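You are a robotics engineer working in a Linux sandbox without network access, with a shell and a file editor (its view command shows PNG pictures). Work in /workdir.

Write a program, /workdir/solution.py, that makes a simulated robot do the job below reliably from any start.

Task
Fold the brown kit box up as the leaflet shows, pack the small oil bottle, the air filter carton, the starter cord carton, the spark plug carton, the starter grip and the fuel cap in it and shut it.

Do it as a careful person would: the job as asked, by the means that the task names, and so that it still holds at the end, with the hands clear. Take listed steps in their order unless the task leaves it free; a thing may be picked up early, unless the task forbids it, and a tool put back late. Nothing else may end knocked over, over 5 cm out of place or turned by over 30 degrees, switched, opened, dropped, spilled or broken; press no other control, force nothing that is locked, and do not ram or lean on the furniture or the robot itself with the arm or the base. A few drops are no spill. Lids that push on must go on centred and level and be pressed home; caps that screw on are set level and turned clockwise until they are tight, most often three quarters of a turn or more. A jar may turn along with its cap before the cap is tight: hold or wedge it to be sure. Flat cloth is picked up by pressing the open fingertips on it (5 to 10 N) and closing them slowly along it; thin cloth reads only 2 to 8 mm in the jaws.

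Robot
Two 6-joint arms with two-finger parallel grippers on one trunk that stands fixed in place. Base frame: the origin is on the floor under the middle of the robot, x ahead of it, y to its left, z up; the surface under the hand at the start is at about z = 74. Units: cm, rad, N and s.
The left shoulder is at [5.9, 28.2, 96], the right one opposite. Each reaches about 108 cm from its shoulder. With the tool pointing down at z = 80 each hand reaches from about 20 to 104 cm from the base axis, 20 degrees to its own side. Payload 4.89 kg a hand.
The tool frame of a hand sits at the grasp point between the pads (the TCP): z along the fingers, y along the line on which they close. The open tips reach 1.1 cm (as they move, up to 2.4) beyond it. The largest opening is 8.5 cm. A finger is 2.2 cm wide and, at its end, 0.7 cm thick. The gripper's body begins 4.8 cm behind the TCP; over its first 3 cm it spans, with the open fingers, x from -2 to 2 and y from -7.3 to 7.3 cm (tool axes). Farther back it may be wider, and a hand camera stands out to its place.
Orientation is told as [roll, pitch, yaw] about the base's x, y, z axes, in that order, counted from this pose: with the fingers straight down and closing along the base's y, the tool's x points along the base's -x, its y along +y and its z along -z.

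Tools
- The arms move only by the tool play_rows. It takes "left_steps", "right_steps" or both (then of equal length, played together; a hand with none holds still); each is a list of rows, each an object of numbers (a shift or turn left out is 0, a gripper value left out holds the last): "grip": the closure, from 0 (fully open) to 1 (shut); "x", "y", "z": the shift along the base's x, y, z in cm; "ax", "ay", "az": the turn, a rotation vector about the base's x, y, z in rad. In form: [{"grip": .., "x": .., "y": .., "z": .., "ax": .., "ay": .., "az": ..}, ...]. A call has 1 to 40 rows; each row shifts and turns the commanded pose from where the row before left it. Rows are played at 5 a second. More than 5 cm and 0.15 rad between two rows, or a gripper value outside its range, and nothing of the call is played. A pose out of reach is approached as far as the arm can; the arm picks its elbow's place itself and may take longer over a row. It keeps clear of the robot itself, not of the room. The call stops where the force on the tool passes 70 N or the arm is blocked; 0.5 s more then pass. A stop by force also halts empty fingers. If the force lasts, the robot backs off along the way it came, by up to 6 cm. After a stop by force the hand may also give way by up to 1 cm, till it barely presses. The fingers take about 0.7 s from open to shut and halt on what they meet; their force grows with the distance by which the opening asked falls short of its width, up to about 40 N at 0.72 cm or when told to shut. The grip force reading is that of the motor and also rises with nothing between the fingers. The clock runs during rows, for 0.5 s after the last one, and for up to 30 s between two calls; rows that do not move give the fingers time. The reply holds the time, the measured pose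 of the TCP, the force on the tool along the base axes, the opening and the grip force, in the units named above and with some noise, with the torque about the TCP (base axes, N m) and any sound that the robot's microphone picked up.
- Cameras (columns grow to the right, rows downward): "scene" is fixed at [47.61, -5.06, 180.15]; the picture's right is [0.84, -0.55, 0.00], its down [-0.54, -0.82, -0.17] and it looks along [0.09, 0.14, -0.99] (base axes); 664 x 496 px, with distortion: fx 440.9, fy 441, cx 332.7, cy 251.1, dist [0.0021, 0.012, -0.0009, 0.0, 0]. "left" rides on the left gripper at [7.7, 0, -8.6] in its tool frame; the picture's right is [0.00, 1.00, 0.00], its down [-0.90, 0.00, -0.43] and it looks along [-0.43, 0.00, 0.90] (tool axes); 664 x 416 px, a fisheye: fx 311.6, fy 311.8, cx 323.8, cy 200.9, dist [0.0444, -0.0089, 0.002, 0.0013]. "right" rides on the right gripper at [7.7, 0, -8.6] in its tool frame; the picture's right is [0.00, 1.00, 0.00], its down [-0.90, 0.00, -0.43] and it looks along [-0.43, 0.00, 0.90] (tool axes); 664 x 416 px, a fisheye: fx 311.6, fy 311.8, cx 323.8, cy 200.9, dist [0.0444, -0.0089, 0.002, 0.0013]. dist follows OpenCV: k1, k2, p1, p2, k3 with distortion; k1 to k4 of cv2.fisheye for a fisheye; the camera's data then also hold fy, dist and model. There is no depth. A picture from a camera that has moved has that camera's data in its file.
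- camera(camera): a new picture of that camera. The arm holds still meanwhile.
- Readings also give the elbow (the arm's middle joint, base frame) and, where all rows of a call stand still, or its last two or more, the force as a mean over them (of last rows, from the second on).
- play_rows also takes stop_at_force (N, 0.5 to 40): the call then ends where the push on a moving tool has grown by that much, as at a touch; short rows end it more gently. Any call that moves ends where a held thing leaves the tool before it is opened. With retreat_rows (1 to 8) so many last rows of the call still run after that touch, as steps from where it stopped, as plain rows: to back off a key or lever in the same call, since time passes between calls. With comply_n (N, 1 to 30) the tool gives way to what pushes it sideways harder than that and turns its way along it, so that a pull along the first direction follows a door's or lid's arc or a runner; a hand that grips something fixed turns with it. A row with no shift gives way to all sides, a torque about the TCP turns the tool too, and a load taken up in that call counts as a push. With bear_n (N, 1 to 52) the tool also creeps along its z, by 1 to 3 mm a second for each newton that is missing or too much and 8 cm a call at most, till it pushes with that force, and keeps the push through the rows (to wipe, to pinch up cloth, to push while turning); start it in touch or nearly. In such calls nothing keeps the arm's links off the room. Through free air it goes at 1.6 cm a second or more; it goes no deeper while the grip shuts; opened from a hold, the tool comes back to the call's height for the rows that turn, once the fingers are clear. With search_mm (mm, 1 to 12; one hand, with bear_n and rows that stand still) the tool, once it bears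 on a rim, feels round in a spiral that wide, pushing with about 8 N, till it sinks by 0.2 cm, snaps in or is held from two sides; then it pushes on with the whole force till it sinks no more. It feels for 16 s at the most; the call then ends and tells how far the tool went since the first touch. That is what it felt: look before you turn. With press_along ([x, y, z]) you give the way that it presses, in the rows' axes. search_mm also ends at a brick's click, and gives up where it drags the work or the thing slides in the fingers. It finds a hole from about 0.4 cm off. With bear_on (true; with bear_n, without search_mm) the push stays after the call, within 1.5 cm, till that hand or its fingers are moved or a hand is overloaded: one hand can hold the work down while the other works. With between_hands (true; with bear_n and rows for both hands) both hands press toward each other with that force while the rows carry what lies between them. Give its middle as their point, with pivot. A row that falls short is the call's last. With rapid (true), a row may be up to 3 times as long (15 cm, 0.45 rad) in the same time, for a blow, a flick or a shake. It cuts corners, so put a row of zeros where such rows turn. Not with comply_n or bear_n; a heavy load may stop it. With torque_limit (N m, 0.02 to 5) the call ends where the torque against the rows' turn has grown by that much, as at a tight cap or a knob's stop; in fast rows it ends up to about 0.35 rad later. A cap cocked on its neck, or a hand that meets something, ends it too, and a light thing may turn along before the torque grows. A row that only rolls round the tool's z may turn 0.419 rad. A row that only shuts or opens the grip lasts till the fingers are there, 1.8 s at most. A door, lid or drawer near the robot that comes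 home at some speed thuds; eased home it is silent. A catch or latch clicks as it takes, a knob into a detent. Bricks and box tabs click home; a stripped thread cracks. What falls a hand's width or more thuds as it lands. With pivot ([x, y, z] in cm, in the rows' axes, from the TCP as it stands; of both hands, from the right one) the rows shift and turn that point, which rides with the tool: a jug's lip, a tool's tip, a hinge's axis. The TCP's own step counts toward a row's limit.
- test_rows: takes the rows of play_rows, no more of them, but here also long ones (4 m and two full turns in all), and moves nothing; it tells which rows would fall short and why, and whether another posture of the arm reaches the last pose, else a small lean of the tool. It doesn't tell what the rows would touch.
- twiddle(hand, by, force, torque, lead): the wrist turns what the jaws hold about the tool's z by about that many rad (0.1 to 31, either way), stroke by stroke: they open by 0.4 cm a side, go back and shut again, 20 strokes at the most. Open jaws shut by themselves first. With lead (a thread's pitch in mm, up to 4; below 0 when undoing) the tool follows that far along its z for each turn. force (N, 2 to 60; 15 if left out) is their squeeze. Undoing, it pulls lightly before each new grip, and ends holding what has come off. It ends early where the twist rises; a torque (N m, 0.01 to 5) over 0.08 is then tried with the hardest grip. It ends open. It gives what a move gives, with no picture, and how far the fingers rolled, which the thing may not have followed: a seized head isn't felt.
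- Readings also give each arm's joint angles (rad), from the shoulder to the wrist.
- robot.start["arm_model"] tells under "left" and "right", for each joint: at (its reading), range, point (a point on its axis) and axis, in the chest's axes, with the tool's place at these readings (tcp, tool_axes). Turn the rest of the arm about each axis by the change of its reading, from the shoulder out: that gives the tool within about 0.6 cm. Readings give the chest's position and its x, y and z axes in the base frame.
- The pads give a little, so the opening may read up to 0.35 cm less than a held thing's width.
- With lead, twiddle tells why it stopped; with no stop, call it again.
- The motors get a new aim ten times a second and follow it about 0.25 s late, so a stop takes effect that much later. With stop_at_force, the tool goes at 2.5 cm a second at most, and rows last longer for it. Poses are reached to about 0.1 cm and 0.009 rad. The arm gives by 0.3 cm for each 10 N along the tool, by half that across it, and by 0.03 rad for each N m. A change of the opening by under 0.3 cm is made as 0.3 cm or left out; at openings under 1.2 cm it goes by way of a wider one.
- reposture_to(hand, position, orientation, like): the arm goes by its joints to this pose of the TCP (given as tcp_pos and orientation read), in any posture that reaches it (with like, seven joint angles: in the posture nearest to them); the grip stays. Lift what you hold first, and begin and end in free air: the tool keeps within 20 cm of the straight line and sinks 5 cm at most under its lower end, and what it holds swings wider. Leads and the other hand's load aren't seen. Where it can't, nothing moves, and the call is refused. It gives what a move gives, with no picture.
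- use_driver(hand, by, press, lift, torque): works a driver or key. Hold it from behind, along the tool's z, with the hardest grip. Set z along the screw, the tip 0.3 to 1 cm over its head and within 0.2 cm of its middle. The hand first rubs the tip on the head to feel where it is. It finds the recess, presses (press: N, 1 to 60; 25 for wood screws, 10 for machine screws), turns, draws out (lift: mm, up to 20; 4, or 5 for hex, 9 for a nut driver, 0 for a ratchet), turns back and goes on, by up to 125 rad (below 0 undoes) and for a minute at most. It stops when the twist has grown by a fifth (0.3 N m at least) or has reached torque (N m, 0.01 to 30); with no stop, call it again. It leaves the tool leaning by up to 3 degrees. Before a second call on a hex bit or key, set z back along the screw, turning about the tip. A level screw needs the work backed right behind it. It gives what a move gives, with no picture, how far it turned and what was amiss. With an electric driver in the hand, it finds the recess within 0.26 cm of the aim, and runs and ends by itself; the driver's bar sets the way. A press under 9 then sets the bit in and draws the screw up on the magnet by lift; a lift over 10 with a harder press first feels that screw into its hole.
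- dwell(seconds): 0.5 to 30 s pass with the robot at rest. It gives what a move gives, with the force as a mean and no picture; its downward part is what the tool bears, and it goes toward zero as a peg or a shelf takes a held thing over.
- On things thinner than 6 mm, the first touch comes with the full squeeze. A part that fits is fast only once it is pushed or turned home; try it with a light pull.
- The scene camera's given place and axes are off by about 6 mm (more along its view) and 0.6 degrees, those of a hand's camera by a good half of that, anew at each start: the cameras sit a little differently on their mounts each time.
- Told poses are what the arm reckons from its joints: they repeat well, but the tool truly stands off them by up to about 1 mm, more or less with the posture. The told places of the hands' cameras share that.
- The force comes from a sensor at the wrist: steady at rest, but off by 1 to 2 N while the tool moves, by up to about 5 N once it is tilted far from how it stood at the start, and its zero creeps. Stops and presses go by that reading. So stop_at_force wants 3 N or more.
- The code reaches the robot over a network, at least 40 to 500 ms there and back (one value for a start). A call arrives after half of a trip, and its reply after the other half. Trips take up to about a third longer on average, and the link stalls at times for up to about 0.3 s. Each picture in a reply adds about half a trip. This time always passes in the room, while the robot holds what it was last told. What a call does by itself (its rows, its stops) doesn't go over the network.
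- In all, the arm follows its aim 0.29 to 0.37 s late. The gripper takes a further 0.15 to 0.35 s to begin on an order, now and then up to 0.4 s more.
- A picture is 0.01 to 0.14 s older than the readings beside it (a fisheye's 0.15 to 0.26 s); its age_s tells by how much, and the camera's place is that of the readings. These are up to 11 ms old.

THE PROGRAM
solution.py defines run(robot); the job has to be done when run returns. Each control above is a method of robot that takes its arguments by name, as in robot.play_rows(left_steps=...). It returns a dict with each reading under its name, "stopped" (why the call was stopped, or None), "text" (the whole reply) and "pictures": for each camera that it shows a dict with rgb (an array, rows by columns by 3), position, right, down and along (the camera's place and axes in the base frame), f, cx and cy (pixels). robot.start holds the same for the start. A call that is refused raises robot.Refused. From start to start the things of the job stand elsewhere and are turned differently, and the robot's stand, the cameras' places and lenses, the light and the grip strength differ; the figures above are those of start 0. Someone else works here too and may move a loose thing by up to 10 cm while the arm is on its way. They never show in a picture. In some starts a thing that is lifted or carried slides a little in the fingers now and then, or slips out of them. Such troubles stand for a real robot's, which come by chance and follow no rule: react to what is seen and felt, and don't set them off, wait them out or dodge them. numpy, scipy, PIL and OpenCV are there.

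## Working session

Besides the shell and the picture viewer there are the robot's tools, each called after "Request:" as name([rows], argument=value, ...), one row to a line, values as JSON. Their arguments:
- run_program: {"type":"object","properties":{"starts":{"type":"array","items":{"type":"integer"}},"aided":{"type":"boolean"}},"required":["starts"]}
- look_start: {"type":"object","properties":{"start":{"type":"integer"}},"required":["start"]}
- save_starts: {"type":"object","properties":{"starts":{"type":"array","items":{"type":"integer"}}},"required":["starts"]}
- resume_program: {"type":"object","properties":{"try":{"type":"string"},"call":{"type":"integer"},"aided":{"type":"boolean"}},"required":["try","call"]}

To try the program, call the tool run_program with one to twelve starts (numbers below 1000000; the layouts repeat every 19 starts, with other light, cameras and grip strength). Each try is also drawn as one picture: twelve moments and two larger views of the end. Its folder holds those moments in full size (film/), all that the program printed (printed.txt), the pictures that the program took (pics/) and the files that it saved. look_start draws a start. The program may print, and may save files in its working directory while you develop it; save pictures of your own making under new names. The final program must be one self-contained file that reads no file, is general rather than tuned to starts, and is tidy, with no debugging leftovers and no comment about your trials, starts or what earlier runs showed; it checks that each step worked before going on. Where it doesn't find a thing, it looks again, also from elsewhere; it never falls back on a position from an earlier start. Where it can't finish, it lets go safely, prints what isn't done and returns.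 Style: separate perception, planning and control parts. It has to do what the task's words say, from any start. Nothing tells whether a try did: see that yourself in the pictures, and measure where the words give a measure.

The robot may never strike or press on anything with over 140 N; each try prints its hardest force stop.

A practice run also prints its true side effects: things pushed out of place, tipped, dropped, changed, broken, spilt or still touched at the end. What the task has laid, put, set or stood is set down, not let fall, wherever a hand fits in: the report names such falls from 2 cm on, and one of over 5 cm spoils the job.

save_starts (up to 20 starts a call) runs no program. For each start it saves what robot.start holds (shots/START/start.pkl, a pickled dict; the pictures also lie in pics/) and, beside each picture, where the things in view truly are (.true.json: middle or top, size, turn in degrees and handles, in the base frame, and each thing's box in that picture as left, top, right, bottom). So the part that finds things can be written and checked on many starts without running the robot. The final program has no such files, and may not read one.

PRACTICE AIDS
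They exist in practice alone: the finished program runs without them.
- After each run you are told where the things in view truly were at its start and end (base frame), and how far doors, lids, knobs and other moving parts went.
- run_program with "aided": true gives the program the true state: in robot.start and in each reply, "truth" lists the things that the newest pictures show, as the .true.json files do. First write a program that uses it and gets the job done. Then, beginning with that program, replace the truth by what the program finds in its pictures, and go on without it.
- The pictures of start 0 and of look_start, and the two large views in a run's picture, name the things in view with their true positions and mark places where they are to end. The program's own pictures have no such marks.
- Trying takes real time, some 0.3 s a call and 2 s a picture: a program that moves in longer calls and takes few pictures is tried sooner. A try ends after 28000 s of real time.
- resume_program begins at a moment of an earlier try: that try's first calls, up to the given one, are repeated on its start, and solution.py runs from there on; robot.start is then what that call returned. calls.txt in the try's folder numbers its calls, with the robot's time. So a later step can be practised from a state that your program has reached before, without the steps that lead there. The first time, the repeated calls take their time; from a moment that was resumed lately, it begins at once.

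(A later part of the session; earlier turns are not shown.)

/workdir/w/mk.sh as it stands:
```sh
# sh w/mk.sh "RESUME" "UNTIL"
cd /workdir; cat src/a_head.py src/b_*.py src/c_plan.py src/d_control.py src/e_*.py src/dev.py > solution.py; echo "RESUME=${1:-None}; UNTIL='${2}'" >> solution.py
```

```bash
cd /workdir && cp solution.py final_v4_candidate.py && diff final_v3.py solution.py; cat w/mks.sh
```

```text
470c470
< BARE_BOTTLES = (bottle(3.6, 2.1, BOTTLE_CAP, 0.75, 'black', 'jet'), bottle(2.1, 3.6, BOTTLE_CAP, 0.75, 'black', 'jet'))
---
> BARE_BOTTLES = (bottle(3.6, 2.1, BOTTLE_CAP, 0.75, *DARKNESS), bottle(2.1, 3.6, BOTTLE_CAP, 0.75, *DARKNESS))
532a533
>     LEAST_BLOB = 0.45
554c555
<                 for middle, size in zip(middles[1:], sizes[1:]) if 0.45 < size < 2.6]
---
>                 for middle, size in zip(middles[1:], sizes[1:]) if self.LEAST_BLOB < size < 2.6]
633a635
>     LEAST_BLOB = 0.2    # a highlight may split the cap
948,950c950,957
< def freeing_pulls(found, frame, others, table_edge):
<     """The pulls, shortest first, that take a part past nothing else to where its usual grasp is free."""
<     obstacles = others + [slot_place((0.0, 2.7, 0), BOX_FOOT, frame)]
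---
> def free_grasps(found, frame, others, walled=True):
>     """The grasps that leave the hand clear of the other parts and, once it stands, of the box."""
>     grasps = [grasp for grasp in every_grasp(found, frame) if not meets_parts(grasp.pose, grasp.opening, others)]
>     return [grasp for grasp in grasps if not (walled and meets_box(grasp.pose, grasp.opening, frame))]
> 
> 
> def is_clear_pull(found, pull, obstacles):
>     """Whether a part that is pulled along keeps its distance from everything."""
951a959,964
>     return all(space_between(found.moved(share * pull), other) > space
>                for share in np.linspace(0.1, 1, 10) for other, space in zip(obstacles, least))
> 
> 
> def freeing_pulls(found, frame, others, table_edge):
>     """The pulls, shortest first, that take a part on the table past nothing else to where its usual grasp is free."""
959,960c972
<         if all(space_between(found.moved(share * pull), other) > space
<                for share in np.linspace(0.1, 1, 10) for other, space in zip(obstacles, least)):
---
>         if is_clear_pull(found, pull, others + [slot_place((0.0, 2.7, 0), BOX_FOOT, frame)]):
985,986c997,1006
< def plan_inward_drag(found, frame):
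<     """In the box frame: where to hold the front wall down, shut fingers on a part in the tray, and their pull toward its middle."""
---
> def plan_inward_drag(found, frame, others):
>     """In the box frame: where to hold the front wall down, shut fingers on a part in the tray, and their pull.
> 
>     That is the shortest one which frees a grasp even if the part lags, or else one toward the tray's middle.
>     """
>     def frees(pull):
>         ends = [found.moved(frame.axes @ pull * share) for share in (1.0, 0.7)]
>         return (is_inside(ends[0], frame) and is_clear_pull(found, frame.axes @ pull, others)
>                 and all(free_grasps(end, frame, others) for end in ends))
> 
989a1010,1011
>     pulls = (length * heading(angle) for length, angle in product((2.5, 4, 6, 8), range(0, 360, 30)))
>     pull = next(filter(frees, pulls), -3.6 * heading(bearing((u, v))))
991c1013
<     return (-np.copysign(8.5, u), -7.6), at_top, -3.6 * heading(bearing((u, v)))
---
>     return (-np.copysign(8.5, u + pull[0] / 2), -7.6), at_top, pull
1603c1625
<         self.slots, self.packed = dict(SLOTS), {}
---
>         self.slots, self.packed, self.loose = dict(SLOTS), {}, set()
1654a1677
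>             self.loose.add(part)
1674,1675c1697
<             margin = 0.45 if part in bench.fallen and attempt < self.TRIES else 0.0    # after a fall it may have been gripped askew
<             if self._lies(views, part, lambda found: self._may_stay(part, found, margin)):
---
>             if self._lies(views, part, lambda found: self._may_stay(part, found, strict=attempt < self.TRIES)):
1680,1681c1702,1706
<     def _may_stay(self, part, found, margin):
<         """Whether a part lies at its slot, or else where no fingers get round it and the rest find room, whose slots are then changed."""
---
>     def _may_stay(self, part, found, strict):
>         """Whether a part lies at its slot, or else where no fingers get round it and the rest find room, whose slots are then changed.
> 
>         Strictly, a part that fell has to be set down anew, and well inside, since it may have been gripped askew.
>         """
1683c1708,1709
<         if found.floor > CARD or found.shape.on_end or not is_inside(found, bench.frame, margin):
---
>         margin = 0.45 if strict and part in bench.fallen else 0.0
>         if (strict and part in self.loose) or found.floor > CARD or found.shape.on_end or not is_inside(found, bench.frame, margin):
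1756,1758c1782
<         bench, others = self.bench, self._others(part)
<         grasps = [grasp for grasp in every_grasp(bench.parts[part], bench.frame) if not meets_parts(grasp.pose, grasp.opening, others)]
<         return [grasp for grasp in grasps if not (bench.lid_raised and meets_box(grasp.pose, grasp.opening, bench.frame))]
---
>         return free_grasps(self.bench.parts[part], self.bench.frame, self._others(part), self.bench.lid_raised)
1822c1846
<         """Draws a part that no fingers get round toward the tray's middle, while the other hand holds the box."""
---
>         """Draws a part in the tray that no fingers get round into the open, while the other hand holds the box."""
1824c1848
<         spot, at_top, pull = plan_inward_drag(bench.parts[part], bench.frame)
---
>         spot, at_top, pull = plan_inward_drag(bench.parts[part], bench.frame, self._others(part))
1859a1884
>                 self.loose.discard(part)
# sh w/mks.sh RESUME UNTIL SEED WHO
cd /workdir; sh w/mk.sh "$1" "$2"; echo "SEED=${3:-None}; WHO=${4:-list(PARTS)}" >> solution.py; cat w/slip.py >> solution.py
```

```bash
cd /workdir && grep -n "^class \|^def \|^# ==\|^# --" solution.py | head -150
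```

```text
19:# ----------------------------------------------------------------------------
21:# ----------------------------------------------------------------------------
38:class Trouble(Exception):
42:class Slip(Trouble):
46:def sind(angle):
50:def cosd(angle):
54:def heading(angle):
58:def bearing(vector):
62:def turn(axis, angle):
66:def wrap(angle, period=360.0):
70:def pose(position, rotation):
76:def shifted(matrix, shift):
80:def difference(first, second):
85:def between(first, second, part):
90:def tip_reach(gap):
96:class BoxFrame:
134:class Way:
142:# ----------------------------------------------------------------------------
144:# ----------------------------------------------------------------------------
146:class Camera:
155:class View:
196:def level_grid(low, high, step, height):
202:def find_table_edge(views):
221:def learn_colours(camera, views, table_edge, frame):
232:class Outline:
269:def warmth_contrast(views, grid):
281:def search_box(views, outlines, low, high, headings):
301:def edge_offsets(view, frame, outline, span):
321:class Sighting:
328:def fit_box(sightings, calibrate=False):
353:def _edge_lines(view, frame, outline, span):
364:def support(views, frame, outline, tolerance=0.3):
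371:def card_share(view, frame, points):
377:def lies_open(view, frame, low, high, su=1):
382:def side_is_open(view, frame, su):
386:def wing_is_open(view, frame, su):
390:def flap_is_open(view, frame):
394:def lid_is_flat(view, frame):
398:def lid_is_shut(front_view, lid_view, frame):
403:def ear_is_open(view, frame, su, sv):
410:# ----------------------------------------------------------------------------
412:# ----------------------------------------------------------------------------
414:def block(left, right, near, far):
418:def disc(radius):
424:class Hold:
433:class Shape:
457:def cuboid(length, width, height, *colours):
463:def bottle(width, height, mark, fair, *colours):
486:class Found:
503:def colour_mask(levels, seen, colour):
517:def brush(radius):
521:def filled(mask, largest):
531:class ShapeMatcher:
599:def spots(left, right, near, far):
604:class LabelMatcher(ShapeMatcher):
633:class BareBottleMatcher(ShapeMatcher):
654:def find_part(views, shapes, low, high, step, floor=0.0, lenient=False):
672:# ----------------------------------------------------------------------------
674:# ----------------------------------------------------------------------------
676:def hand_down(camera, lean=0.0, toward=0.0):
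683:def half_span(rotation, direction, gap=0.0):
689:def tips_at(point, rotation, gap=0.0):
695:def above(matrix, height):
700:def wrist_turn(start, end):
708:def outward(hand):
721:def survey_pose(hand, station):
726:def parking_pose(hand, frame):
730:# ----------------------------------------------------------------------------
732:# ----------------------------------------------------------------------------
739:def working_frame(frame, table_edge):
748:def well_placed(frame, goal):
753:def frames_between(start, goal, count, share=1.0):
763:def travel(start, end):
768:def working_area(start, goal):
774:def footprint(found):
782:def distance_to(found, points):
790:def space_between(first, second):
795:def clearance(area, found):
800:def free_spot(area, table_edge, hand, found, others):
811:# ----------------------------------------------------------------------------
813:# ----------------------------------------------------------------------------
824:class Grasp:
854:def to_shoulder(hand, xy):
858:def is_upright(matrix):
862:def risen(hand, matrix, height):
869:def leaning(hand, xy):
875:def beyond_walls(found, frame):
881:def floor_under(found, frame):
886:def is_borne(found, others, frame):
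893:def credit(found, expected):
898:def plan_grasp(found, frame, hold=None, play=GRASP_PLAY):
909:def every_grasp(found, frame):
915:def is_near(first, second, shift, angle):
921:def hand_hull(matrix, gap):
930:def meets_box(matrix, gap, frame):
939:def meets_parts(matrix, gap, parts):
945:def rear_reach(found, way):
950:def free_grasps(found, frame, others, walled=True):
956:def is_clear_pull(found, pull, obstacles):
963:def freeing_pulls(found, frame, others, table_edge):
976:def plan_drag(found, frame, others, table_edge):
997:def plan_inward_drag(found, frame, others):
1016:def plan_hook(hand, found):
1025:# ----------------------------------------------------------------------------
1027:# ----------------------------------------------------------------------------
1036:def slot_place(slot, shape, frame):
1041:def slot_of(found, frame):
1045:def slot_pose(slot, grasp, frame):
1053:def is_inside(found, frame, margin=0.0):
1059:def is_at_slot(slot, found, frame):
1065:def slot_is_free(slot, shape, lying, frame):
1074:def slots_round(stray, slots, packed, waiting, frame):
1091:def route(start, end, height, table_edge):
1100:def route_to_tray(start, end, frame, table_edge):
1111:def over_lid(poses, frame):
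1125:# ----------------------------------------------------------------------------
1127:# ----------------------------------------------------------------------------
1133:class Panel:
1189:def side_panel(su, v):
1193:def wing_panel(su, v):
1201:def plan_press(point, rotation, press, gap=0.0, level=CARD):
1207:def plan_ear(su, sv, pinch=1.7):
1229:def slope(angle):
1234:def wall_top(angle):
1238:def forking(wall, bend, depth=2.2, gap=CARD):
1245:def plan_fork():
1251:def plan_front_crease():
1258:def rolling(wall, bend, lean, gap, radius):
1268:def plan_roll():
1279:def squeezing(gap):
1284:def plan_wall_grip():
1290:def rising(angle):
1295:def lid_hinge(wall):
1299:def pinching(wall, lid, flap, depth=2.0, gap=CARD):
1306:def plan_pinch():
1313:def plan_back_crease():
1321:def closing(wall, lid, radius, lean, gap=8.3):
1329:def straddling(lid, gap=8.3):
1335:def plan_lid_push():
1345:def tucking(lid, flap, overlap):
1351:# ----------------------------------------------------------------------------
1353:# ----------------------------------------------------------------------------
1355:class Arms:
1454:# ----------------------------------------------------------------------------
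1456:# ----------------------------------------------------------------------------
1458:class Bench:
1614:# ----------------------------------------------------------------------------
1616:# ----------------------------------------------------------------------------
1618:class Packer:
1922:# ----------------------------------------------------------------------------
```

```bash
cd /workdir && sed -n 1614,1922p solution.py; cat w/slip.py
```

```text
# ----------------------------------------------------------------------------
# Control: handling the parts
# ----------------------------------------------------------------------------

class Packer:
    """Moves the parts out of the way and into the box."""
    TRIES = 4

    def __init__(self, bench):
        self.bench, self.arms = bench, bench.arms
        self.area = self.holding = None
        self.slots, self.packed, self.loose = dict(SLOTS), {}, set()

    def clear_working_area(self):
        """Sets aside the parts that lie where the blank or the fingers have to go."""
        bench = self.bench
        self.area = working_area(bench.frame, working_frame(bench.frame, bench.table_edge))
        for part in list(bench.parts):
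            for _ in range(self.TRIES):
                if part not in bench.parts:
                    self._sight(part)
                if clearance(self.area, bench.parts[part]) > 1.5:
                    break
                with self._minding_slips(part):
                    self._set_aside(part, self._take(part))
            else:
                raise Trouble(f'the {part} stays in the way')

    def gather(self):
        """Draws the parts that lie far out nearer, while the box is still flat, and leaves none in the way."""
        for part in list(self.bench.parts):
            if not self._plan(part).upright:
                self._reach(part)
        self.clear_working_area()

    def pack(self):
        """Puts each part at its place in the tray, and checks at the end that all which are in sight still lie in it."""
        bench = self.bench
        views = bench.find_tray()
        for part in PARTS:
            views = self._pack(part)
        for part in PARTS:
            covered = any(space_between(self._place(part), other) < 0 for other in self._others(part))
            if not covered and not self._lies(views, part, lambda found: is_inside(found, bench.frame)):
                del self.packed[part]
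                views = self._pack(part)

    def lower_held_part(self):
        """Brings a part that is still in the fingers straight down until it rests."""
        if self.holding:
            hand = self.holding.hand
            self.arms.follow({hand: [Way(above(self.arms.aim[hand], self.holding.pose[2, 3]), 2.5)]}, stop_at_force=4.0)

    @contextmanager
    def _minding_slips(self, part):
        """After a slip the hand rises, and the part has to be looked for."""
        bench = self.bench
        try:
            yield
        except Slip:
            hand, self.holding = self.holding.hand, None
            del bench.parts[part]
            bench.fallen.add(part)
            self.loose.add(part)
            self.arms.follow({hand: [Way(risen(hand, self.arms.aim[hand], 22.0))]})

    def _place(self, part):
        """Where a part is known to lie; a packed one goes with the box."""
        return slot_place(self.slots[part], self.packed[part], self.bench.frame) if part in self.packed else self.bench.parts[part]

    def _others(self, part):
        return [self._place(other) for other in self.bench.parts if other != part]

    def _pack(self, part):
        """Returns the views that were taken once the part lay at its place."""
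        bench = self.bench
        for attempt in range(2 * self.TRIES):
            if part in bench.parts and self._plan(part).floor and not self._free_grasps(part):
                self._drag_inward(part)
            else:
                with self._minding_slips(part):
                    self._put_in(part)
            views = bench.find_tray()
            if self._lies(views, part, lambda found: self._may_stay(part, found, strict=attempt < self.TRIES)):
                self.packed[part] = bench.parts[part].shape
                return views
        raise Trouble(f'the {part} is not packed')

    def _may_stay(self, part, found, strict):
        """Whether a part lies at its slot, or else where no fingers get round it and the rest find room, whose slots are then changed.

        Strictly, a part that fell has to be set down anew, and well inside, since it may have been gripped askew.
        """
        bench = self.bench
        margin = 0.45 if strict and part in bench.fallen else 0.0
        if (strict and part in self.loose) or found.floor > CARD or found.shape.on_end or not is_inside(found, bench.frame, margin):
            return False
        if is_at_slot(self.slots[part], found, bench.frame):
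            return True
        if self._free_grasps(part) or any(space_between(found, other) < -0.5 for other in self._others(part)):
            return False
        waiting = {other: bench.parts[other].shape if other in bench.parts else PARTS[other][0]
                   for other in PARTS if other != part and other not in self.packed}
        slots = slots_round(found, self.slots, self.packed, waiting, bench.frame)
        if slots:
            self.slots = {**slots, part: slot_of(found, bench.frame)}
        return bool(slots)

    def _put_in(self, part):
        """Sets a part down at its slot, or a little beside it where it meets something; failing that, puts it back.

        Only the usual hold on a level part leaves room in the tray, so a part that is held otherwise is first set down in the open.
        """
        bench = self.bench
        grasp = self._take(part)
        if not grasp.usual or grasp.floor and bench.parts[part].match < 0.85:
            self._set_aside(part, grasp)
            return
        target = slot_pose(self.slots[part], grasp, bench.frame)
        poses = route_to_tray(grasp.pose, target, bench.frame, bench.table_edge)
        self._carry(grasp, poses)
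        if any(self._lower(grasp, shifted(target, bench.frame.axes @ nudge)) for nudge in NUDGES):
            bench.parts[part] = slot_place(self.slots[part], grasp.shape, bench.frame)
        else:
            self._carry(grasp, poses[::-1])
            self._lower(grasp, grasp.pose)
        self._let_go(grasp)

    def _lies(self, views, part, test):
        """Whether a part passes a test of its place in the tray; where the views leave a doubt, a hand takes a closer look."""
        bench = self.bench
        shapes = bench.shapes(part)
        slot = slot_place(self.slots[part], shapes[0], bench.frame)
        found = find_part(views, shapes, slot.xy - 4, slot.xy + 4, 0.08, CARD)
        if found is not None:
            bench.parts[part] = found
        plain = found is not None and is_at_slot(self.slots[part], found, bench.frame) and is_inside(found, bench.frame)
        if not plain or (part in bench.fallen and part not in self.packed):
            self._sight(part)
        return test(bench.parts[part])

    def _set_aside(self, part, grasp):
        """Puts a gripped part down at the nearest free spot on the table."""
        bench, found = self.bench, self.bench.parts[part]
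        spot = free_spot(self.area, bench.table_edge, grasp.hand, found, self._others(part))
        target = shifted(grasp.pose, np.r_[spot.xy - found.xy, -grasp.floor])
        if bench.lid_raised and grasp.floor:
            self._carry(grasp, route_to_tray(target, grasp.pose, bench.frame, bench.table_edge)[::-1])
        else:
            self._carry(grasp, [way.pose for way in bench.route(grasp.hand, target, 7.0)])
        self._lower(grasp, target)
        self._let_go(grasp)
        bench.parts[part] = spot

    def _go_over(self, hand, matrix, gap):
        """Parks the other hand and brings this one to a pose from above."""
        bench, other = self.bench, next(other for other in HANDS if other != hand)
        self.arms.follow({other: bench.route(other, parking_pose(other, bench.frame), 24.0)})
        ways = bench.route(hand, matrix, 14.0)
        self.arms.follow({hand: [replace(ways[0], gap=gap)] + ways[1:] + [Way(matrix, rest=0.6)]})

    def _plan(self, part):
        return plan_grasp(self.bench.parts[part], self.bench.frame)

    def _is_under_lid(self, grasp):
        return self.bench.lid_raised and not grasp.floor and meets_box(grasp.hover, MAX_GAP, self.bench.frame)

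    def _free_grasps(self, part):
        return free_grasps(self.bench.parts[part], self.bench.frame, self._others(part), self.bench.lid_raised)

    def _look_at(self, part, grasp, lenient):
        """The part as a hand sees it from above, or None. After a fall it may lie on other things, and one view would not tell."""
        bench, middle = self.bench, self.bench.parts[part].xy
        fallen, views = part in bench.fallen, []
        for matrix in (grasp.second_hover, grasp.hover)[0 if fallen else 1:]:
            self._go_over(grasp.hand, matrix, MAX_GAP)
            views.append(bench.view(grasp.hand))
        floors = [min(grasp.floor, CARD)]
        if fallen and bench.lid_raised and beyond_walls(bench.parts[part], bench.frame) < 8.0:
            floors += [ON_PART, ON_WALL]
        matches = [find_part(views, bench.shapes(part), middle - 12, middle + 12, 0.08, floor, lenient) for floor in floors]
        matches = [found for found in matches if found and is_borne(found, self._others(part), bench.frame)]
        return max(matches, key=lambda found: credit(found, middle), default=None)

    def _sight(self, part):
        """Looks at a part from right above it until it lies as it was expected to. Returns its usual grasp."""
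        bench = self.bench
        for attempt in range(2 * self.TRIES):
            searched = part not in bench.parts
            if searched:
                bench.search_part(part)
            grasp = self._plan(part)
            if self._is_under_lid(grasp):
                self._drag_out(part)
                continue
            found = self._look_at(part, grasp, searched)
            if found is None:
                del bench.parts[part]
                continue
            bench.parts[part] = found
            better = self._plan(part)
            same_way = better.hand == grasp.hand and is_near(above(grasp.pose, better.pose[2, 3]), better.pose, 2.0, 23)
            if (same_way or attempt >= self.TRIES) and not self._is_under_lid(better):
                if better.hand != grasp.hand:
                    self._go_over(better.hand, better.hover, MAX_GAP)
                return better
        raise Trouble(f'the {part} could not be made out')

    def _drag(self, hand, at_top, pull):
        """Lowers the fingertips by feel onto a part or behind it, pulls, and lifts them off."""
        height = self.arms.aim[hand][2, 3]
        on_part = self.arms.follow({hand: [Way(shifted(at_top, -W * DRAG_DEPTH), 1.5)]}, stop_at_force=4.0)
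        start = shifted(self.arms.aim[hand], -W * (0.35 if on_part else 0.0))
        self.arms.follow({hand: [Way(start, rest=0.6)]})
        self.arms.follow({hand: [Way(shifted(start, pull), 2.5)]}, stop_at_force=22.0)
        self.arms.follow({hand: [Way(self.arms.aim[hand], rest=0.4), Way(above(self.arms.aim[hand], height), 5)]})

    def _drag_out(self, part):
        """Draws a part on the table away from what hems it in, and looks where the part and the box then lie."""
        bench = self.bench
        hand, at_top, pull = plan_drag(bench.parts[part], bench.frame, self._others(part), bench.table_edge)
        over = shifted(at_top, W * 1.3)
        outside = shifted(over, pull if is_upright(at_top) else pull + 3.0 * heading(bearing(pull)))
        self._go_over(hand, over if is_upright(at_top) else outside, 0.0)
        self.arms.follow({hand: [Way(over, 8, rest=0.4)]})
        self._drag(hand, at_top, pull)
        self.arms.follow({hand: [Way(outside, 8), Way(risen(hand, outside, 24.0))]})
        if bench.lid_raised:
            bench.find_tray()
        bench.search_part(part)

    def _drag_inward(self, part):
        """Draws a part in the tray that no fingers get round into the open, while the other hand holds the box."""
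        bench = self.bench
        spot, at_top, pull = plan_inward_drag(bench.parts[part], bench.frame, self._others(part))
        at_top, pull = bench.frame.tool_pose(at_top), bench.frame.axes @ pull
        self._go_over(bench.lid, shifted(at_top, W * 3.5), 0.0)
        bench.hold(bench.front, spot, hand_down(0, 55, -90), 0.9, 5.4)
        self._drag(bench.lid, at_top, pull)
        bench.move({bench.front: [Way(shifted(bench.at(bench.front), W * 3 - V * 4), 8)]})
        bench.parts[part] = bench.parts[part].moved(pull)

    def _reach(self, part):
        """Sights a part, and hooks it nearer as long as an upright hand doesn't reach it; with no room behind it, drags it by its top."""
        for _ in range(self.TRIES):
            grasp = self._sight(part)
            if grasp.upright:
                return
            hand, found = grasp.hand, self.bench.parts[part]
            behind, at_top, pull = plan_hook(hand, found)
            self.arms.follow({hand: [Way(shifted(behind, W * 8), gap=0.0, rest=0.4), Way(shifted(behind, W * 3.5), 12)]})
            self.arms.follow({hand: [Way(behind, 2.5)]}, stop_at_force=4.0)
            if self.arms.aim[hand][2, 3] < behind[2, 3] + 1.0:
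                self.arms.follow({hand: [Way(shifted(self.arms.aim[hand], pull), 5)]})
            else:
                self.arms.follow({hand: [Way(shifted(self.arms.aim[hand], W * 2), 8), Way(shifted(at_top, W * 2), 8, rest=0.4)]})
                self._drag(hand, at_top, pull)
            self.arms.follow({hand: [Way(shifted(self.arms.aim[hand], W * 8), 10)]})
            self.bench.parts[part] = found.moved(pull)
        raise Trouble(f'the {part} is out of reach')

    def _take(self, part):
        """Grips a part where it lies, by a hold that leaves the fingers room and has not failed there."""
        failed = []
        for _ in range(2 * self.TRIES):
            self._reach(part)
            grasps = [grasp for grasp in self._free_grasps(part) if not any(is_near(grasp.pose, other, 0.7, 20) for other in failed)]
            if not grasps:
                (self._drag_inward if self.bench.lid_raised and self._plan(part).floor else self._drag_out)(part)
            elif self._grip(grasps[0]):
                self.loose.discard(part)
                return grasps[0]
            else:
                failed.append(grasps[0].pose)
        raise Trouble(f'the {part} could not be gripped')

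    def _grip(self, grasp):
        """Tells whether the fingers got down beside the part and closed on it; if not, the hand goes back up."""
        hand, width, over = grasp.hand, grasp.hold.width, shifted(grasp.pose, W * (grasp.shape.height + 0.5 + 2.0 * bool(grasp.floor)))
        self.arms.follow({hand: [Way(above(over, self.arms.aim[hand][2, 3]), gap=grasp.opening, rest=0.4), Way(over, 12)]})
        if not self.arms.follow({hand: [Way(grasp.pose, 2.5)]}, stop_at_force=5.0):
            self.arms.follow({hand: [Way(grasp.pose, gap=width - 0.7, rest=1.0)]})
            if abs(self.arms.gap(hand) - width + 0.1) < 0.35:
                self.holding = grasp
                return True
        wider = max(self.arms.gap(hand), width + LEAST_PLAY)
        self.arms.follow({hand: [Way(self.arms.aim[hand], gap=wider, rest=0.6), Way(grasp.hover, 10)]})
        return False

    def _carry(self, grasp, poses):
        self.arms.follow({grasp.hand: [Way(matrix, 14.0) for matrix in poses]}, carrying=True)

    def _lower(self, grasp, target):
        """Lowers the held part by feel. Tells whether it got down to the pose, and didn't come to rest on something else."""
        hand = grasp.hand
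        clear = shifted(self.arms.aim[hand], W * 0.4)
        self.arms.follow({hand: [Way(clear), Way(above(target, clear[2, 3]), 5, rest=0.4)]}, carrying=True)
        descent = [Way(shifted(target, W * 0.4), 2.5), Way(shifted(target, -W * 0.05), 1.0)]
        self.arms.follow({hand: descent}, carrying=True, stop_at_force=4.0)
        return self.arms.aim[hand][2, 3] < target[2, 3] + 1.3

    def _let_go(self, grasp):
        hand = grasp.hand
        self.arms.follow({hand: [Way(self.arms.aim[hand], gap=grasp.hold.width + 0.7, rest=0.8)]})
        self.holding = None
        self.arms.follow({hand: [Way(shifted(self.arms.aim[hand], W * 3), 8), Way(above(self.arms.aim[hand], TABLE_Z + 12))]})


# ----------------------------------------------------------------------------

# dev: let parts slip on their way to the tray
import time as _time
SEED = SEED if SEED is not None else int(_time.time() * 1000) % 100000
log('== seed', SEED); _rng = np.random.default_rng(SEED); _slipped = set(); _carry0 = Packer._carry
def _carry_slipping(s, grasp, poses):
    part = pname(grasp.shape); f = s.bench.frame
    if SPY.step != 'pack' or part in _slipped or traceback.extract_stack()[-2].name != '_put_in' or part not in WHO: return _carry0(s, grasp, poses)
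    _slipped.add(part); fine = [poses[0]]
    for a, b in zip(poses, poses[1:]):
        n = int(np.linalg.norm(difference(a, b)[:3]) / 2.8) + 1; fine += [between(a, b, (k + 1) / n) for k in range(n)]
    loc = np.array([f.local(m[:3, 3]) for m in fine]); ok = np.flatnonzero((abs(loc[:, 0]) < 16) & (loc[:, 1] > -17) & (loc[:, 1] < 12))
    k = int(_rng.choice(ok)); ways = [Way(m, 14.1) for m in fine[:k + 3]]; ways[k] = replace(ways[k], gap=grasp.hold.width + 1.2); ways[-1] = replace(ways[-1], rest=1.0)
    s.arms.follow({grasp.hand: ways}); s.bench.view(grasp.hand); t = SPY.truth[tname(part)]
    log('== SLIP', part, 'call', SPY.n, f.local(t['centre']), round(wrap(t['yaw'] - f.heading - 90, 180)), t['tilt']); raise Slip('dev')
Packer._carry = _carry_slipping

_pack1 = Packer._pack
def _pack_on(s, part):
    t0 = s.arms.readings['t']
    try: r = _pack1(s, part); out = 'ok'
    except Trouble as e:
        out = 'FAILED ' + str(e)[:80]; s.lower_held_part(); s.holding = None; s.bench.withdraw('left'); s.bench.withdraw('right'); s.bench.parts.pop(part, None); r = s.bench.find_tray()
    t = SPY.truth[tname(part)]; log('== RESULT', part, out, round(s.arms.readings['t'] - t0), 's', s.bench.frame.local(t['centre']), t['tilt'])
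    if part == CAP and out != 'ok' or FAILS and part == CAP: raise Trouble('dev end')
    if out != 'ok': FAILS.append(part)
    return r
FAILS = []
Packer._pack = _pack_on
```

```bash
cd /workdir && sh w/mks.sh None "" && wc -l solution.py
```

```text
2295 solution.py
```

Request:
run_program(starts=[38,41,44,47,50,53], aided=true)

```text
start 38: the program ran to its end; ended at 1570 s after 658 calls; force stops 0; side effects: kit filter was dropped, not set down; kit cord was dropped, not set down; air filter carton was let fall 8 cm into its place; starter cord carton was let fall 7 cm into its place; picture: runs/080_start38/film.png
truly, at the start (base frame, cm): brown kit box middle [68.6, 5.3, 74.1], turned -144.0 degrees; small oil bottle middle [61.6, -22.2, 75.0], turned 160.0 degrees; brown kit box inside top [68.7, 5.2, 74.3], turned -144.0 degrees; air filter carton middle [68.3, 42.8, 75.0], turned -172.0 degrees; starter cord carton middle [58.7, 36.1, 75.0], turned 86.0 degrees; spark plug carton middle [75.8, 30.7, 75.1], turned 69.0 degrees; starter grip middle [61.5, -40.6, 74.9], turned 167.0 degrees; fuel cap middle [52.4, -13.2, 75.0], turned -36.0 degrees; brown kit box right back ear middle [64.2, -11.1, 74.1], turned to 0.0 degrees (shut 90.0, open 0.0); brown kit box right side middle [57.9, -2.5, 74.1], turned to 0.0 degrees (shut 90.0, open 0.0); brown kit box right lid wing middle [71.3, -19.0, 74.1], turned to 0.0 degrees (shut 90.0, open 0.0); brown kit box inner wall middle [58.8, 18.5, 74.1], turned to -0.0 degrees (shut 90.0, open 0.0); brown kit box right front ear middle [51.6, 6.1, 74.1], turned to -0.0 degrees (shut 90.0, open 0.0); brown kit box wall top middle [60.5, 16.3, 74.1], turned to -0.0 degrees (shut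 90.0, open 0.0); brown kit box front wall middle [62.2, 13.9, 74.1], turned to -0.0 degrees (shut 90.0, open 0.0); brown kit box back wall middle [74.9, -3.4, 74.1], turned to -0.0 degrees (shut 90.0, open 0.0)
truly, at the end (base frame, cm): brown kit box middle [62.8, 7.4, 74.1], turned 179.0 degrees; brown kit box wall top middle [63.0, 15.2, 79.2], turned to 91.7 degrees (shut 90.0, open 0.0); brown kit box lid middle [62.8, 6.6, 79.2], turned to 92.9 degrees (shut 90.0, open 0.0); brown kit box lid flap middle [63.0, 14.4, 77.0], turned to 86.8 degrees (shut 90.0, open 0.0); brown kit box front wall middle [63.0, 15.5, 76.7], turned to 89.4 degrees (shut 90.0, open 0.0); brown kit box inner wall middle [63.0, 14.8, 76.7], turned to 87.5 degrees (shut 90.0, open 0.0); brown kit box back wall middle [62.6, -0.9, 76.7], turned to 87.6 degrees (shut 90.0, open 0.0); brown kit box right lid wing middle [52.7, 7.2, 77.2], turned to 94.0 degrees (shut 90.0, open 0.0); brown kit box right side middle [52.1, 7.6, 76.7], turned to 89.4 degrees (shut 90.0, open 0.0); brown kit box left side middle [73.5, 7.1, 76.7], turned to 89.4 degrees (shut 90.0, open 0.0); brown kit box right back ear middle [54.8, -0.3, 76.7], turned to 89.4 degrees (shut 90.0, open 0.0)
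truly, parts that move: brown kit box right back ear turns from 90 (shut) to 0 (open) degrees: 0 at the start, -41.6 to 158 on the way, 89.4 at the end; brown kit box right side turns from 90 (shut) to 0 (open) degrees: 0 at the start, 0 to 150.2 on the way, 89.4 at the end; brown kit box right lid wing turns from 90 (shut) to 0 (open) degrees: 0 at the start, 0 to 163.5 on the way, 94 at the end; brown kit box inner wall turns from 90 (shut) to 0 (open) degrees: -0 at the start, -0 to 109.5 on the way, 87.5 at the end; brown kit box right front ear turns from 90 (shut) to 0 (open) degrees: -0 at the start, -41.6 to 158 on the way, 89.6 at the end; brown kit box wall top turns from 90 (shut) to 0 (open) degrees: -0 at the start, -0.1 to 97.5 on the way, 91.7 at the end; brown kit box front wall turns from 90 (shut) to 0 (open) degrees: -0 at the start, -0.1 to 90.5 on the way, 89.4 at the end; brown kit box back wall turns from 90 (shut) to 0 (open) degrees: -0 at the start, -0.1 to 90.5 on the way, 87.6 at the end
The box is folded, packed and shut.

start 41: the program ran to its end; ended at 1220 s after 451 calls; force stops 0; side effects: kit oil was dropped, not set down; kit filter was dropped, not set down; small oil bottle was let fall 9 cm into its place; air filter carton was let fall 6 cm into its place; picture: runs/080_start41/film.png
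truly, at the start (base frame, cm): brown kit box middle [63.8, 0.4, 74.1], turned 175.0 degrees; small oil bottle middle [67.3, -43.8, 75.0], turned -121.0 degrees; brown kit box inside top [63.8, 0.2, 74.3], turned 175.0 degrees; air filter carton middle [61.5, 29.9, 75.0], turned -140.0 degrees; starter cord carton middle [76.8, 22.8, 75.0], turned 122.0 degrees; spark plug carton middle [50.1, 30.6, 75.1], turned 68.0 degrees; starter grip middle [83.0, -34.8, 74.9], turned 67.0 degrees; fuel cap middle [51.3, -42.6, 75.0], turned -44.0 degrees; brown kit box right front ear middle [51.6, 12.3, 74.1], turned to -0.0 degrees (shut 90.0, open 0.0); brown kit box wall top middle [65.0, 14.0, 74.1], turned to -0.0 degrees (shut 90.0, open 0.0); brown kit box front wall middle [64.7, 11.1, 74.1], turned to -0.0 degrees (shut 90.0, open 0.0); brown kit box inner wall middle [65.2, 16.8, 74.1], turned to -0.0 degrees (shut 90.0, open 0.0); brown kit box right side middle [50.6, 1.6, 74.1], turned to 0.0 degrees (shut 90.0, open 0.0); brown kit box right lid wing middle [49.8, -19.7, 74.1], turned to 0.0 degrees (shut 90.0, open 0.0); brown kit box lid middle [61.9, -20.4, 74.1], turned to 0.0 degrees (shut 90.0, open 0.0); brown kit box right back ear middle [49.7, -9.1, 74.1], turned to 0.0 degrees (shut 90.0, open 0.0)
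truly, at the end (base frame, cm): brown kit box wall top middle [59.0, 8.3, 79.2], turned to 92.1 degrees (shut 90.0, open 0.0); brown kit box lid middle [58.8, -0.2, 79.1], turned to 93.1 degrees (shut 90.0, open 0.0); brown kit box lid flap middle [59.0, 7.5, 76.9], turned to 86.6 degrees (shut 90.0, open 0.0); brown kit box front wall middle [59.0, 8.7, 76.7], turned to 89.4 degrees (shut 90.0, open 0.0); brown kit box inner wall middle [59.0, 8.0, 76.7], turned to 87.1 degrees (shut 90.0, open 0.0); brown kit box back wall middle [58.6, -7.8, 76.7], turned to 87.6 degrees (shut 90.0, open 0.0); brown kit box right lid wing middle [48.8, 0.3, 77.2], turned to 94.1 degrees (shut 90.0, open 0.0); brown kit box right side middle [48.1, 0.8, 76.7], turned to 89.5 degrees (shut 90.0, open 0.0); brown kit box left side middle [69.5, 0.2, 76.7], turned to 89.8 degrees (shut 90.0, open 0.0); box leaflet middle [96.6, 6.5, 87.3], turned -106.0 degrees
truly, parts that move: brown kit box right front ear turns from 90 (shut) to 0 (open) degrees: -0 at the start, -50.8 to 158.2 on the way, 89.6 at the end; brown kit box wall top turns from 90 (shut) to 0 (open) degrees: -0 at the start, -0 to 97.7 on the way, 92.1 at the end; brown kit box front wall turns from 90 (shut) to 0 (open) degrees: -0 at the start, -0.1 to 90.5 on the way, 89.4 at the end; brown kit box inner wall turns from 90 (shut) to 0 (open) degrees: -0 at the start, -1 to 108.8 on the way, 87.1 at the end; brown kit box right side turns from 90 (shut) to 0 (open) degrees: 0 at the start, 0 to 152.7 on the way, 89.5 at the end; brown kit box right lid wing turns from 90 (shut) to 0 (open) degrees: 0 at the start, 0 to 163.3 on the way, 94.1 at the end; brown kit box lid turns from 90 (shut) to 0 (open) degrees: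 0 at the start, -0.3 to 93.2 on the way, 93.1 at the end; brown kit box right back ear turns from 90 (shut) to 0 (open) degrees: 0 at the start, -50.7 to 158.4 on the way, 89.4 at the end
The box is folded, packed and shut.

start 44: the program ran to its end; ended at 1334 s after 568 calls; force stops 0; side effects: kit cord was dropped, not set down; starter cord carton was let fall 9 cm into its place; picture: runs/080_start44/film.png
truly, at the start (base frame, cm): brown kit box middle [59.8, -9.1, 74.1], turned -8.0 degrees; small oil bottle middle [52.9, -35.0, 75.0], turned -68.0 degrees; brown kit box inside top [59.9, -9.0, 74.3], turned -8.0 degrees; air filter carton middle [45.6, 30.6, 75.0], turned -67.0 degrees; starter cord carton middle [54.8, 41.4, 75.0], turned -17.0 degrees; spark plug carton middle [62.0, 31.6, 75.1], turned 65.0 degrees; starter grip middle [62.6, -43.1, 74.9], turned 172.0 degrees; fuel cap middle [77.9, -29.3, 75.0], turned -168.0 degrees; brown kit box lid flap middle [64.0, 21.3, 74.1], turned to 0.0 degrees (shut 90.0, open 0.0); brown kit box lid middle [62.6, 11.6, 74.1], turned to 0.0 degrees (shut 90.0, open 0.0); brown kit box inner wall middle [57.6, -25.4, 74.1], turned to -0.0 degrees (shut 90.0, open 0.0); brown kit box left lid wing middle [50.6, 13.6, 74.1], turned to 0.0 degrees (shut 90.0, open 0.0); brown kit box wall top middle [58.0, -22.6, 74.1], turned to -0.0 degrees (shut 90.0, open 0.0); brown kit box right lid wing middle [74.7, 10.3, 74.1], turned to 0.0 degrees (shut 90.0, open 0.0); brown kit box front wall middle [58.4, -19.8, 74.1], turned to -0.0 degrees (shut 90.0, open 0.0); brown kit box back wall middle [61.3, 1.5, 74.1], turned to -0.0 degrees (shut 90.0, open 0.0)
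truly, at the end (base frame, cm): brown kit box wall top middle [52.9, -16.2, 79.2], turned to 91.0 degrees (shut 90.0, open 0.0); brown kit box lid middle [53.1, -7.8, 79.2], turned to 92.0 degrees (shut 90.0, open 0.0); brown kit box lid flap middle [52.9, -15.4, 76.9], turned to 87.6 degrees (shut 90.0, open 0.0); brown kit box front wall middle [52.9, -16.5, 76.7], turned to 89.5 degrees (shut 90.0, open 0.0); brown kit box inner wall middle [52.9, -15.8, 76.7], turned to 88.5 degrees (shut 90.0, open 0.0); brown kit box back wall middle [53.2, -0.1, 76.7], turned to 88.7 degrees (shut 90.0, open 0.0); brown kit box left lid wing middle [43.0, -7.9, 77.2], turned to 94.5 degrees (shut 90.0, open 0.0); brown kit box right side middle [63.7, -8.5, 76.7], turned to 89.3 degrees (shut 90.0, open 0.0); brown kit box left side middle [42.4, -8.2, 76.7], turned to 89.3 degrees (shut 90.0, open 0.0)
truly, parts that move: brown kit box lid flap turns from 90 (shut) to 0 (open) degrees: 0 at the start, 0 to 119.2 on the way, 87.6 at the end; brown kit box lid turns from 90 (shut) to 0 (open) degrees: 0 at the start, -0.8 to 92 on the way, 92 at the end; brown kit box inner wall turns from 90 (shut) to 0 (open) degrees: -0 at the start, -0 to 108.7 on the way, 88.5 at the end; brown kit box left lid wing turns from 90 (shut) to 0 (open) degrees: 0 at the start, 0 to 164.2 on the way, 94.5 at the end; brown kit box wall top turns from 90 (shut) to 0 (open) degrees: -0 at the start, -0 to 97.5 on the way, 91 at the end; brown kit box right lid wing turns from 90 (shut) to 0 (open) degrees: 0 at the start, 0 to 166.8 on the way, 96 at the end; brown kit box front wall turns from 90 (shut) to 0 (open) degrees: -0 at the start, -0.1 to 90.5 on the way, 89.5 at the end; brown kit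 box back wall turns from 90 (shut) to 0 (open) degrees: -0 at the start, -0.1 to 90.5 on the way, 88.7 at the end
The box is folded, packed and shut.

start 47: the program ran to its end; ended at 1222 s after 495 calls; force stops 0; side effects: kit filter was dropped, not set down; air filter carton was let fall 7 cm into its place; picture: runs/080_start47/film.png
truly, at the start (base frame, cm): brown kit box middle [75.9, 3.4, 74.1], turned -169.0 degrees; small oil bottle middle [102.8, -32.1, 75.0], turned -74.0 degrees; brown kit box inside top [75.9, 3.2, 74.3], turned -169.0 degrees; air filter carton middle [67.9, 34.6, 75.0], turned -171.0 degrees; starter cord carton middle [94.5, 47.8, 75.0], turned 85.0 degrees; spark plug carton middle [79.7, 36.7, 75.1], turned 48.0 degrees; starter grip middle [63.6, -37.9, 74.9], turned 40.0 degrees; fuel cap middle [60.2, -19.4, 75.0], turned 80.0 degrees; brown kit box inner wall middle [72.9, 19.5, 74.1], turned to -0.0 degrees (shut 90.0, open 0.0); brown kit box wall top middle [73.4, 16.8, 74.1], turned to -0.0 degrees (shut 90.0, open 0.0); brown kit box lid flap middle [81.5, -26.8, 74.1], turned to 0.0 degrees (shut 90.0, open 0.0); brown kit box right lid wing middle [67.8, -19.7, 74.1], turned to 0.0 degrees (shut 90.0, open 0.0); brown kit box front wall middle [73.9, 13.9, 74.1], turned to -0.0 degrees (shut 90.0, open 0.0); brown kit box right front ear middle [60.9, 11.5, 74.1], turned to -0.0 degrees (shut 90.0, open 0.0); brown kit box lid middle [79.7, -17.2, 74.1], turned to 0.0 degrees (shut 90.0, open 0.0); brown kit box left front ear middle [86.9, 16.4, 74.1], turned to -0.0 degrees (shut 90.0, open 0.0)
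truly, at the end (base frame, cm): brown kit box wall top middle [68.1, 11.5, 79.3], turned to 89.0 degrees (shut 90.0, open 0.0); brown kit box lid middle [68.1, 2.9, 79.3], turned to 92.1 degrees (shut 90.0, open 0.0); brown kit box lid flap middle [68.1, 10.7, 77.2], turned to 87.6 degrees (shut 90.0, open 0.0); brown kit box inner wall middle [68.1, 11.1, 76.8], turned to 90.2 degrees (shut 90.0, open 0.0); brown kit box front wall middle [68.1, 11.8, 76.7], turned to 89.4 degrees (shut 90.0, open 0.0); brown kit box back wall middle [68.1, -4.6, 76.7], turned to 87.5 degrees (shut 90.0, open 0.0); brown kit box right side middle [57.4, 3.7, 76.7], turned to 89.3 degrees (shut 90.0, open 0.0); brown kit box left side middle [78.8, 3.6, 76.7], turned to 89.3 degrees (shut 90.0, open 0.0); box leaflet middle [106.2, 19.4, 87.3], turned -70.0 degrees
truly, parts that move: brown kit box inner wall turns from 90 (shut) to 0 (open) degrees: -0 at the start, -1.1 to 109.3 on the way, 90.2 at the end; brown kit box wall top turns from 90 (shut) to 0 (open) degrees: -0 at the start, -0.1 to 97.7 on the way, 89 at the end; brown kit box lid flap turns from 90 (shut) to 0 (open) degrees: 0 at the start, 0 to 123.3 on the way, 87.6 at the end; brown kit box right lid wing turns from 90 (shut) to 0 (open) degrees: 0 at the start, 0 to 162.6 on the way, 93.3 at the end; brown kit box front wall turns from 90 (shut) to 0 (open) degrees: -0 at the start, -0 to 90.5 on the way, 89.4 at the end; brown kit box right front ear turns from 90 (shut) to 0 (open) degrees: -0 at the start, -36.7 to 158.1 on the way, 89.6 at the end; brown kit box lid turns from 90 (shut) to 0 (open) degrees: 0 at the start, -0.3 to 92.1 on the way, 92.1 at the end; brown kit box left front ear turns from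 90 (shut) to 0 (open) degrees: -0 at the start, -54 to 158.1 on the way, 89.6 at the end
The box is folded, packed and shut.

start 50: the program ran to its end; ended at 2292 s after 978 calls; force stops 0; side effects: kit filter was dropped, not set down; air filter carton was let fall 6 cm into its place; starter cord carton was let fall 5 cm into its place; picture: runs/080_start50/film.png
truly, at the start (base frame, cm): brown kit box middle [55.9, 17.7, 74.1], turned -165.0 degrees; small oil bottle middle [58.7, -26.5, 75.0], turned 90.0 degrees; brown kit box inside top [56.0, 17.5, 74.3], turned -165.0 degrees; air filter carton middle [77.1, 50.1, 75.0], turned 8.0 degrees; starter cord carton middle [74.3, 40.7, 75.0], turned 178.0 degrees; spark plug carton middle [46.7, 41.9, 75.1], turned -114.0 degrees; starter grip middle [44.7, -20.3, 74.9], turned -130.0 degrees; fuel cap middle [72.1, -25.6, 75.0], turned 19.0 degrees; brown kit box left front ear middle [65.9, 31.5, 74.1], turned to -0.0 degrees (shut 90.0, open 0.0); brown kit box inner wall middle [51.7, 33.6, 74.1], turned to -0.0 degrees (shut 90.0, open 0.0); brown kit box wall top middle [52.4, 30.9, 74.1], turned to -0.0 degrees (shut 90.0, open 0.0); brown kit box front wall middle [53.2, 28.1, 74.1], turned to -0.0 degrees (shut 90.0, open 0.0); brown kit box left side middle [68.7, 21.1, 74.1], turned to 0.0 degrees (shut 90.0, open 0.0); brown kit box right lid wing middle [49.6, -6.0, 74.1], turned to 0.0 degrees (shut 90.0, open 0.0); brown kit box lid flap middle [63.8, -11.9, 74.1], turned to 0.0 degrees (shut 90.0, open 0.0); brown kit box lid middle [61.3, -2.5, 74.1], turned to 0.0 degrees (shut 90.0, open 0.0)
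truly, at the end (base frame, cm): brown kit box wall top middle [52.7, 14.4, 79.2], turned to 90.6 degrees (shut 90.0, open 0.0); brown kit box lid middle [52.7, 5.8, 79.3], turned to 92.1 degrees (shut 90.0, open 0.0); brown kit box lid flap middle [52.7, 13.6, 77.2], turned to 87.6 degrees (shut 90.0, open 0.0); brown kit box front wall middle [52.7, 14.7, 76.7], turned to 89.4 degrees (shut 90.0, open 0.0); brown kit box inner wall middle [52.7, 14.0, 76.7], turned to 88.6 degrees (shut 90.0, open 0.0); brown kit box back wall middle [52.7, -1.7, 76.7], turned to 87.5 degrees (shut 90.0, open 0.0); brown kit box right lid wing middle [42.7, 6.2, 77.3], turned to 93.7 degrees (shut 90.0, open 0.0); brown kit box right side middle [42.1, 6.5, 76.7], turned to 89.3 degrees (shut 90.0, open 0.0); brown kit box left side middle [63.4, 6.5, 76.7], turned to 89.3 degrees (shut 90.0, open 0.0); box leaflet middle [93.5, 17.7, 87.3], turned -77.0 degrees
truly, parts that move: brown kit box left front ear turns from 90 (shut) to 0 (open) degrees: -0 at the start, -56.6 to 158.8 on the way, 89.6 at the end; brown kit box inner wall turns from 90 (shut) to 0 (open) degrees: -0 at the start, -0 to 108.9 on the way, 88.6 at the end; brown kit box wall top turns from 90 (shut) to 0 (open) degrees: -0 at the start, -0 to 97.1 on the way, 90.6 at the end; brown kit box front wall turns from 90 (shut) to 0 (open) degrees: -0 at the start, -0.1 to 90.5 on the way, 89.4 at the end; brown kit box left side turns from 90 (shut) to 0 (open) degrees: 0 at the start, 0 to 154.4 on the way, 89.3 at the end; brown kit box right lid wing turns from 90 (shut) to 0 (open) degrees: 0 at the start, 0 to 162.9 on the way, 93.7 at the end; brown kit box lid flap turns from 90 (shut) to 0 (open) degrees: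 0 at the start, 0 to 119.9 on the way, 87.6 at the end; brown kit box lid turns from 90 (shut) to 0 (open) degrees: 0 at the start, -0.8 to 92.1 on the way, 92.1 at the end
The box is folded, packed and shut.

start 53: the program ran to its end; ended at 1616 s after 703 calls; force stops 0; side effects: kit oil was dropped, not set down; small oil bottle was let fall 8 cm into its place; picture: runs/080_start53/film.png
truly, at the start (base frame, cm): brown kit box middle [55.2, -2.7, 74.1], turned -168.0 degrees; small oil bottle middle [41.1, -27.2, 75.0], turned 154.0 degrees; brown kit box inside top [55.2, -2.8, 74.3], turned -168.0 degrees; air filter carton middle [42.8, 35.9, 75.0], turned 148.0 degrees; starter cord carton middle [64.4, 40.8, 75.0], turned 111.0 degrees; spark plug carton middle [53.7, 35.1, 75.1], turned 10.0 degrees; starter grip middle [48.6, -43.2, 74.9], turned 166.0 degrees; fuel cap middle [40.9, -38.2, 75.0], turned -31.0 degrees; brown kit box left front ear middle [65.8, 10.7, 74.1], turned to -0.0 degrees (shut 90.0, open 0.0); brown kit box right lid wing middle [47.8, -26.0, 74.1], turned to 0.0 degrees (shut 90.0, open 0.0); brown kit box lid middle [59.6, -23.1, 74.1], turned to 0.0 degrees (shut 90.0, open 0.0); brown kit box inner wall middle [51.7, 13.4, 74.1], turned to -0.0 degrees (shut 90.0, open 0.0); brown kit box right back ear middle [44.6, -15.9, 74.1], turned to 0.0 degrees (shut 90.0, open 0.0); brown kit box wall top middle [52.3, 10.6, 74.1], turned to -0.0 degrees (shut 90.0, open 0.0); brown kit box back wall middle [57.5, -13.1, 74.1], turned to -0.0 degrees (shut 90.0, open 0.0); brown kit box lid flap middle [61.7, -32.6, 74.1], turned to 0.0 degrees (shut 90.0, open 0.0)
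truly, at the end (base frame, cm): brown kit box middle [47.5, 0.6, 74.1], turned 176.0 degrees; small oil bottle middle [52.0, -2.7, 75.3], turned 176.0 degrees; brown kit box inside top [47.5, 0.5, 74.3], turned 176.0 degrees; air filter carton middle [41.2, -1.7, 75.3], turned 176.0 degrees; starter cord carton middle [51.6, 2.8, 75.3], turned 95.0 degrees; spark plug carton middle [46.2, 3.0, 75.4], turned 86.0 degrees; starter grip middle [41.8, 4.0, 75.2], turned -94.0 degrees; fuel cap middle [55.1, 4.2, 75.4], turned 122.0 degrees; brown kit box lid flap middle [45.5, -25.4, 86.7], turned to 49.1 degrees (shut 90.0, open 0.0); brown kit box left lid wing middle [56.1, -18.5, 82.6], turned to 95.2 degrees (shut 90.0, open 0.0); brown kit box lid middle [46.1, -18.4, 80.7], turned to -1.6 degrees (shut 90.0, open 0.0); brown kit box wall top middle [48.1, 8.5, 79.2], turned to 91.6 degrees (shut 90.0, open 0.0); brown kit box right lid wing middle [36.1, -16.9, 82.6], turned to 95.3 degrees (shut 90.0, open 0.0); brown kit box inner wall middle [48.1, 8.1, 76.7], turned to 87.6 degrees (shut 90.0, open 0.0); brown kit box front wall middle [48.1, 8.8, 76.7], turned to 89.4 degrees (shut 90.0, open 0.0); brown kit box back wall middle [46.7, -9.7, 75.5], turned to 32.1 degrees (shut 90.0, open 0.0)
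truly, parts that move: brown kit box left front ear turns from 90 (shut) to 0 (open) degrees: -0 at the start, -56.9 to 157.3 on the way, 89.6 at the end; brown kit box right lid wing turns from 90 (shut) to 0 (open) degrees: 0 at the start, 0 to 165.1 on the way, 95.3 at the end; brown kit box lid turns from 90 (shut) to 0 (open) degrees: 0 at the start, -1.6 to 0.2 on the way, -1.6 at the end; brown kit box inner wall turns from 90 (shut) to 0 (open) degrees: -0 at the start, -0 to 109.1 on the way, 87.6 at the end; brown kit box right back ear turns from 90 (shut) to 0 (open) degrees: 0 at the start, -55.2 to 158.5 on the way, 88 at the end; brown kit box wall top turns from 90 (shut) to 0 (open) degrees: -0 at the start, -0.1 to 97.6 on the way, 91.6 at the end; brown kit box back wall turns from 90 (shut) to 0 (open) degrees: -0 at the start, -0.1 to 87.3 on the way, 32.1 at the end; brown kit box lid flap turns from 90 (shut) to 0 (open) degrees: 0 at the start, 0 to 57 on the way, 49.1 at the end
Stopped because dev end. Not done: packing, shutting the lid.
```

```bash
cd /workdir; for d in runs/080_start*; do echo $d; grep "^== \|== " $d/printed.txt | cut -c1-170; done
```

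```text
runs/080_start38
runs/080_start41
runs/080_start44
runs/080_start47
runs/080_start50
runs/080_start53
```

```bash
cd /workdir && ls runs/080_start38; cat w/ls.sh w/lp.sh w/lg.sh
```

```text
calls.txt
film
film.png
log.txt
meta.pkl
pics
printed.txt
solution.py
state_clear_working_area.pkl
state_crease_lid.pkl
state_fold_ears.pkl
state_fold_front.pkl
state_fold_sides.pkl
state_gather.pkl
state_pack.pkl
state_raise_lid.pkl
state_shut_lid.pkl
state_square_blank.pkl
for r in "$@"; do for d in /workdir/runs/${r}_*; do echo "## $(basename $d)"; grep -E '^== (seed|SLIP|RESULT|FAIL|CRASH|END)|>> resquare' $d/log.txt | sed 's/ carton//; s/  */ /g' | cut -c4-120; done; done
# sh w/lp.sh DIR : terse packing log
sed -n "/== seed/p;/== pack/,/== END/p" /workdir/runs/$1/log.txt | grep -E '^(>>|==)|!!|box=' | grep -v 'inhand\|sharpen True' | sed 's/; the commanded pose.*measured//; s/stopped in //; s/np.float64//g; s/array//; s/the force on the tool changed by as much as was asked/touch/; s/ carton//; s/width=//; s/along=//; s/across=//; s/twist=//; s/0000000*[0-9]//; s/  */ /g' | cut -c1-${2:-130}
# sh w/lg.sh DIR FROM TO WIDTH
sed -n "/== $2/,/== ${3:-END}/p" /workdir/runs/$1/log.txt | grep -v ' shot ' | sed 's/; the commanded pose is now the measured//; s/stopped in //; s/np.float64//g; s/-0,/0,/g; s/-0)/0)/g' | cut -c1-${4:-170}
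```

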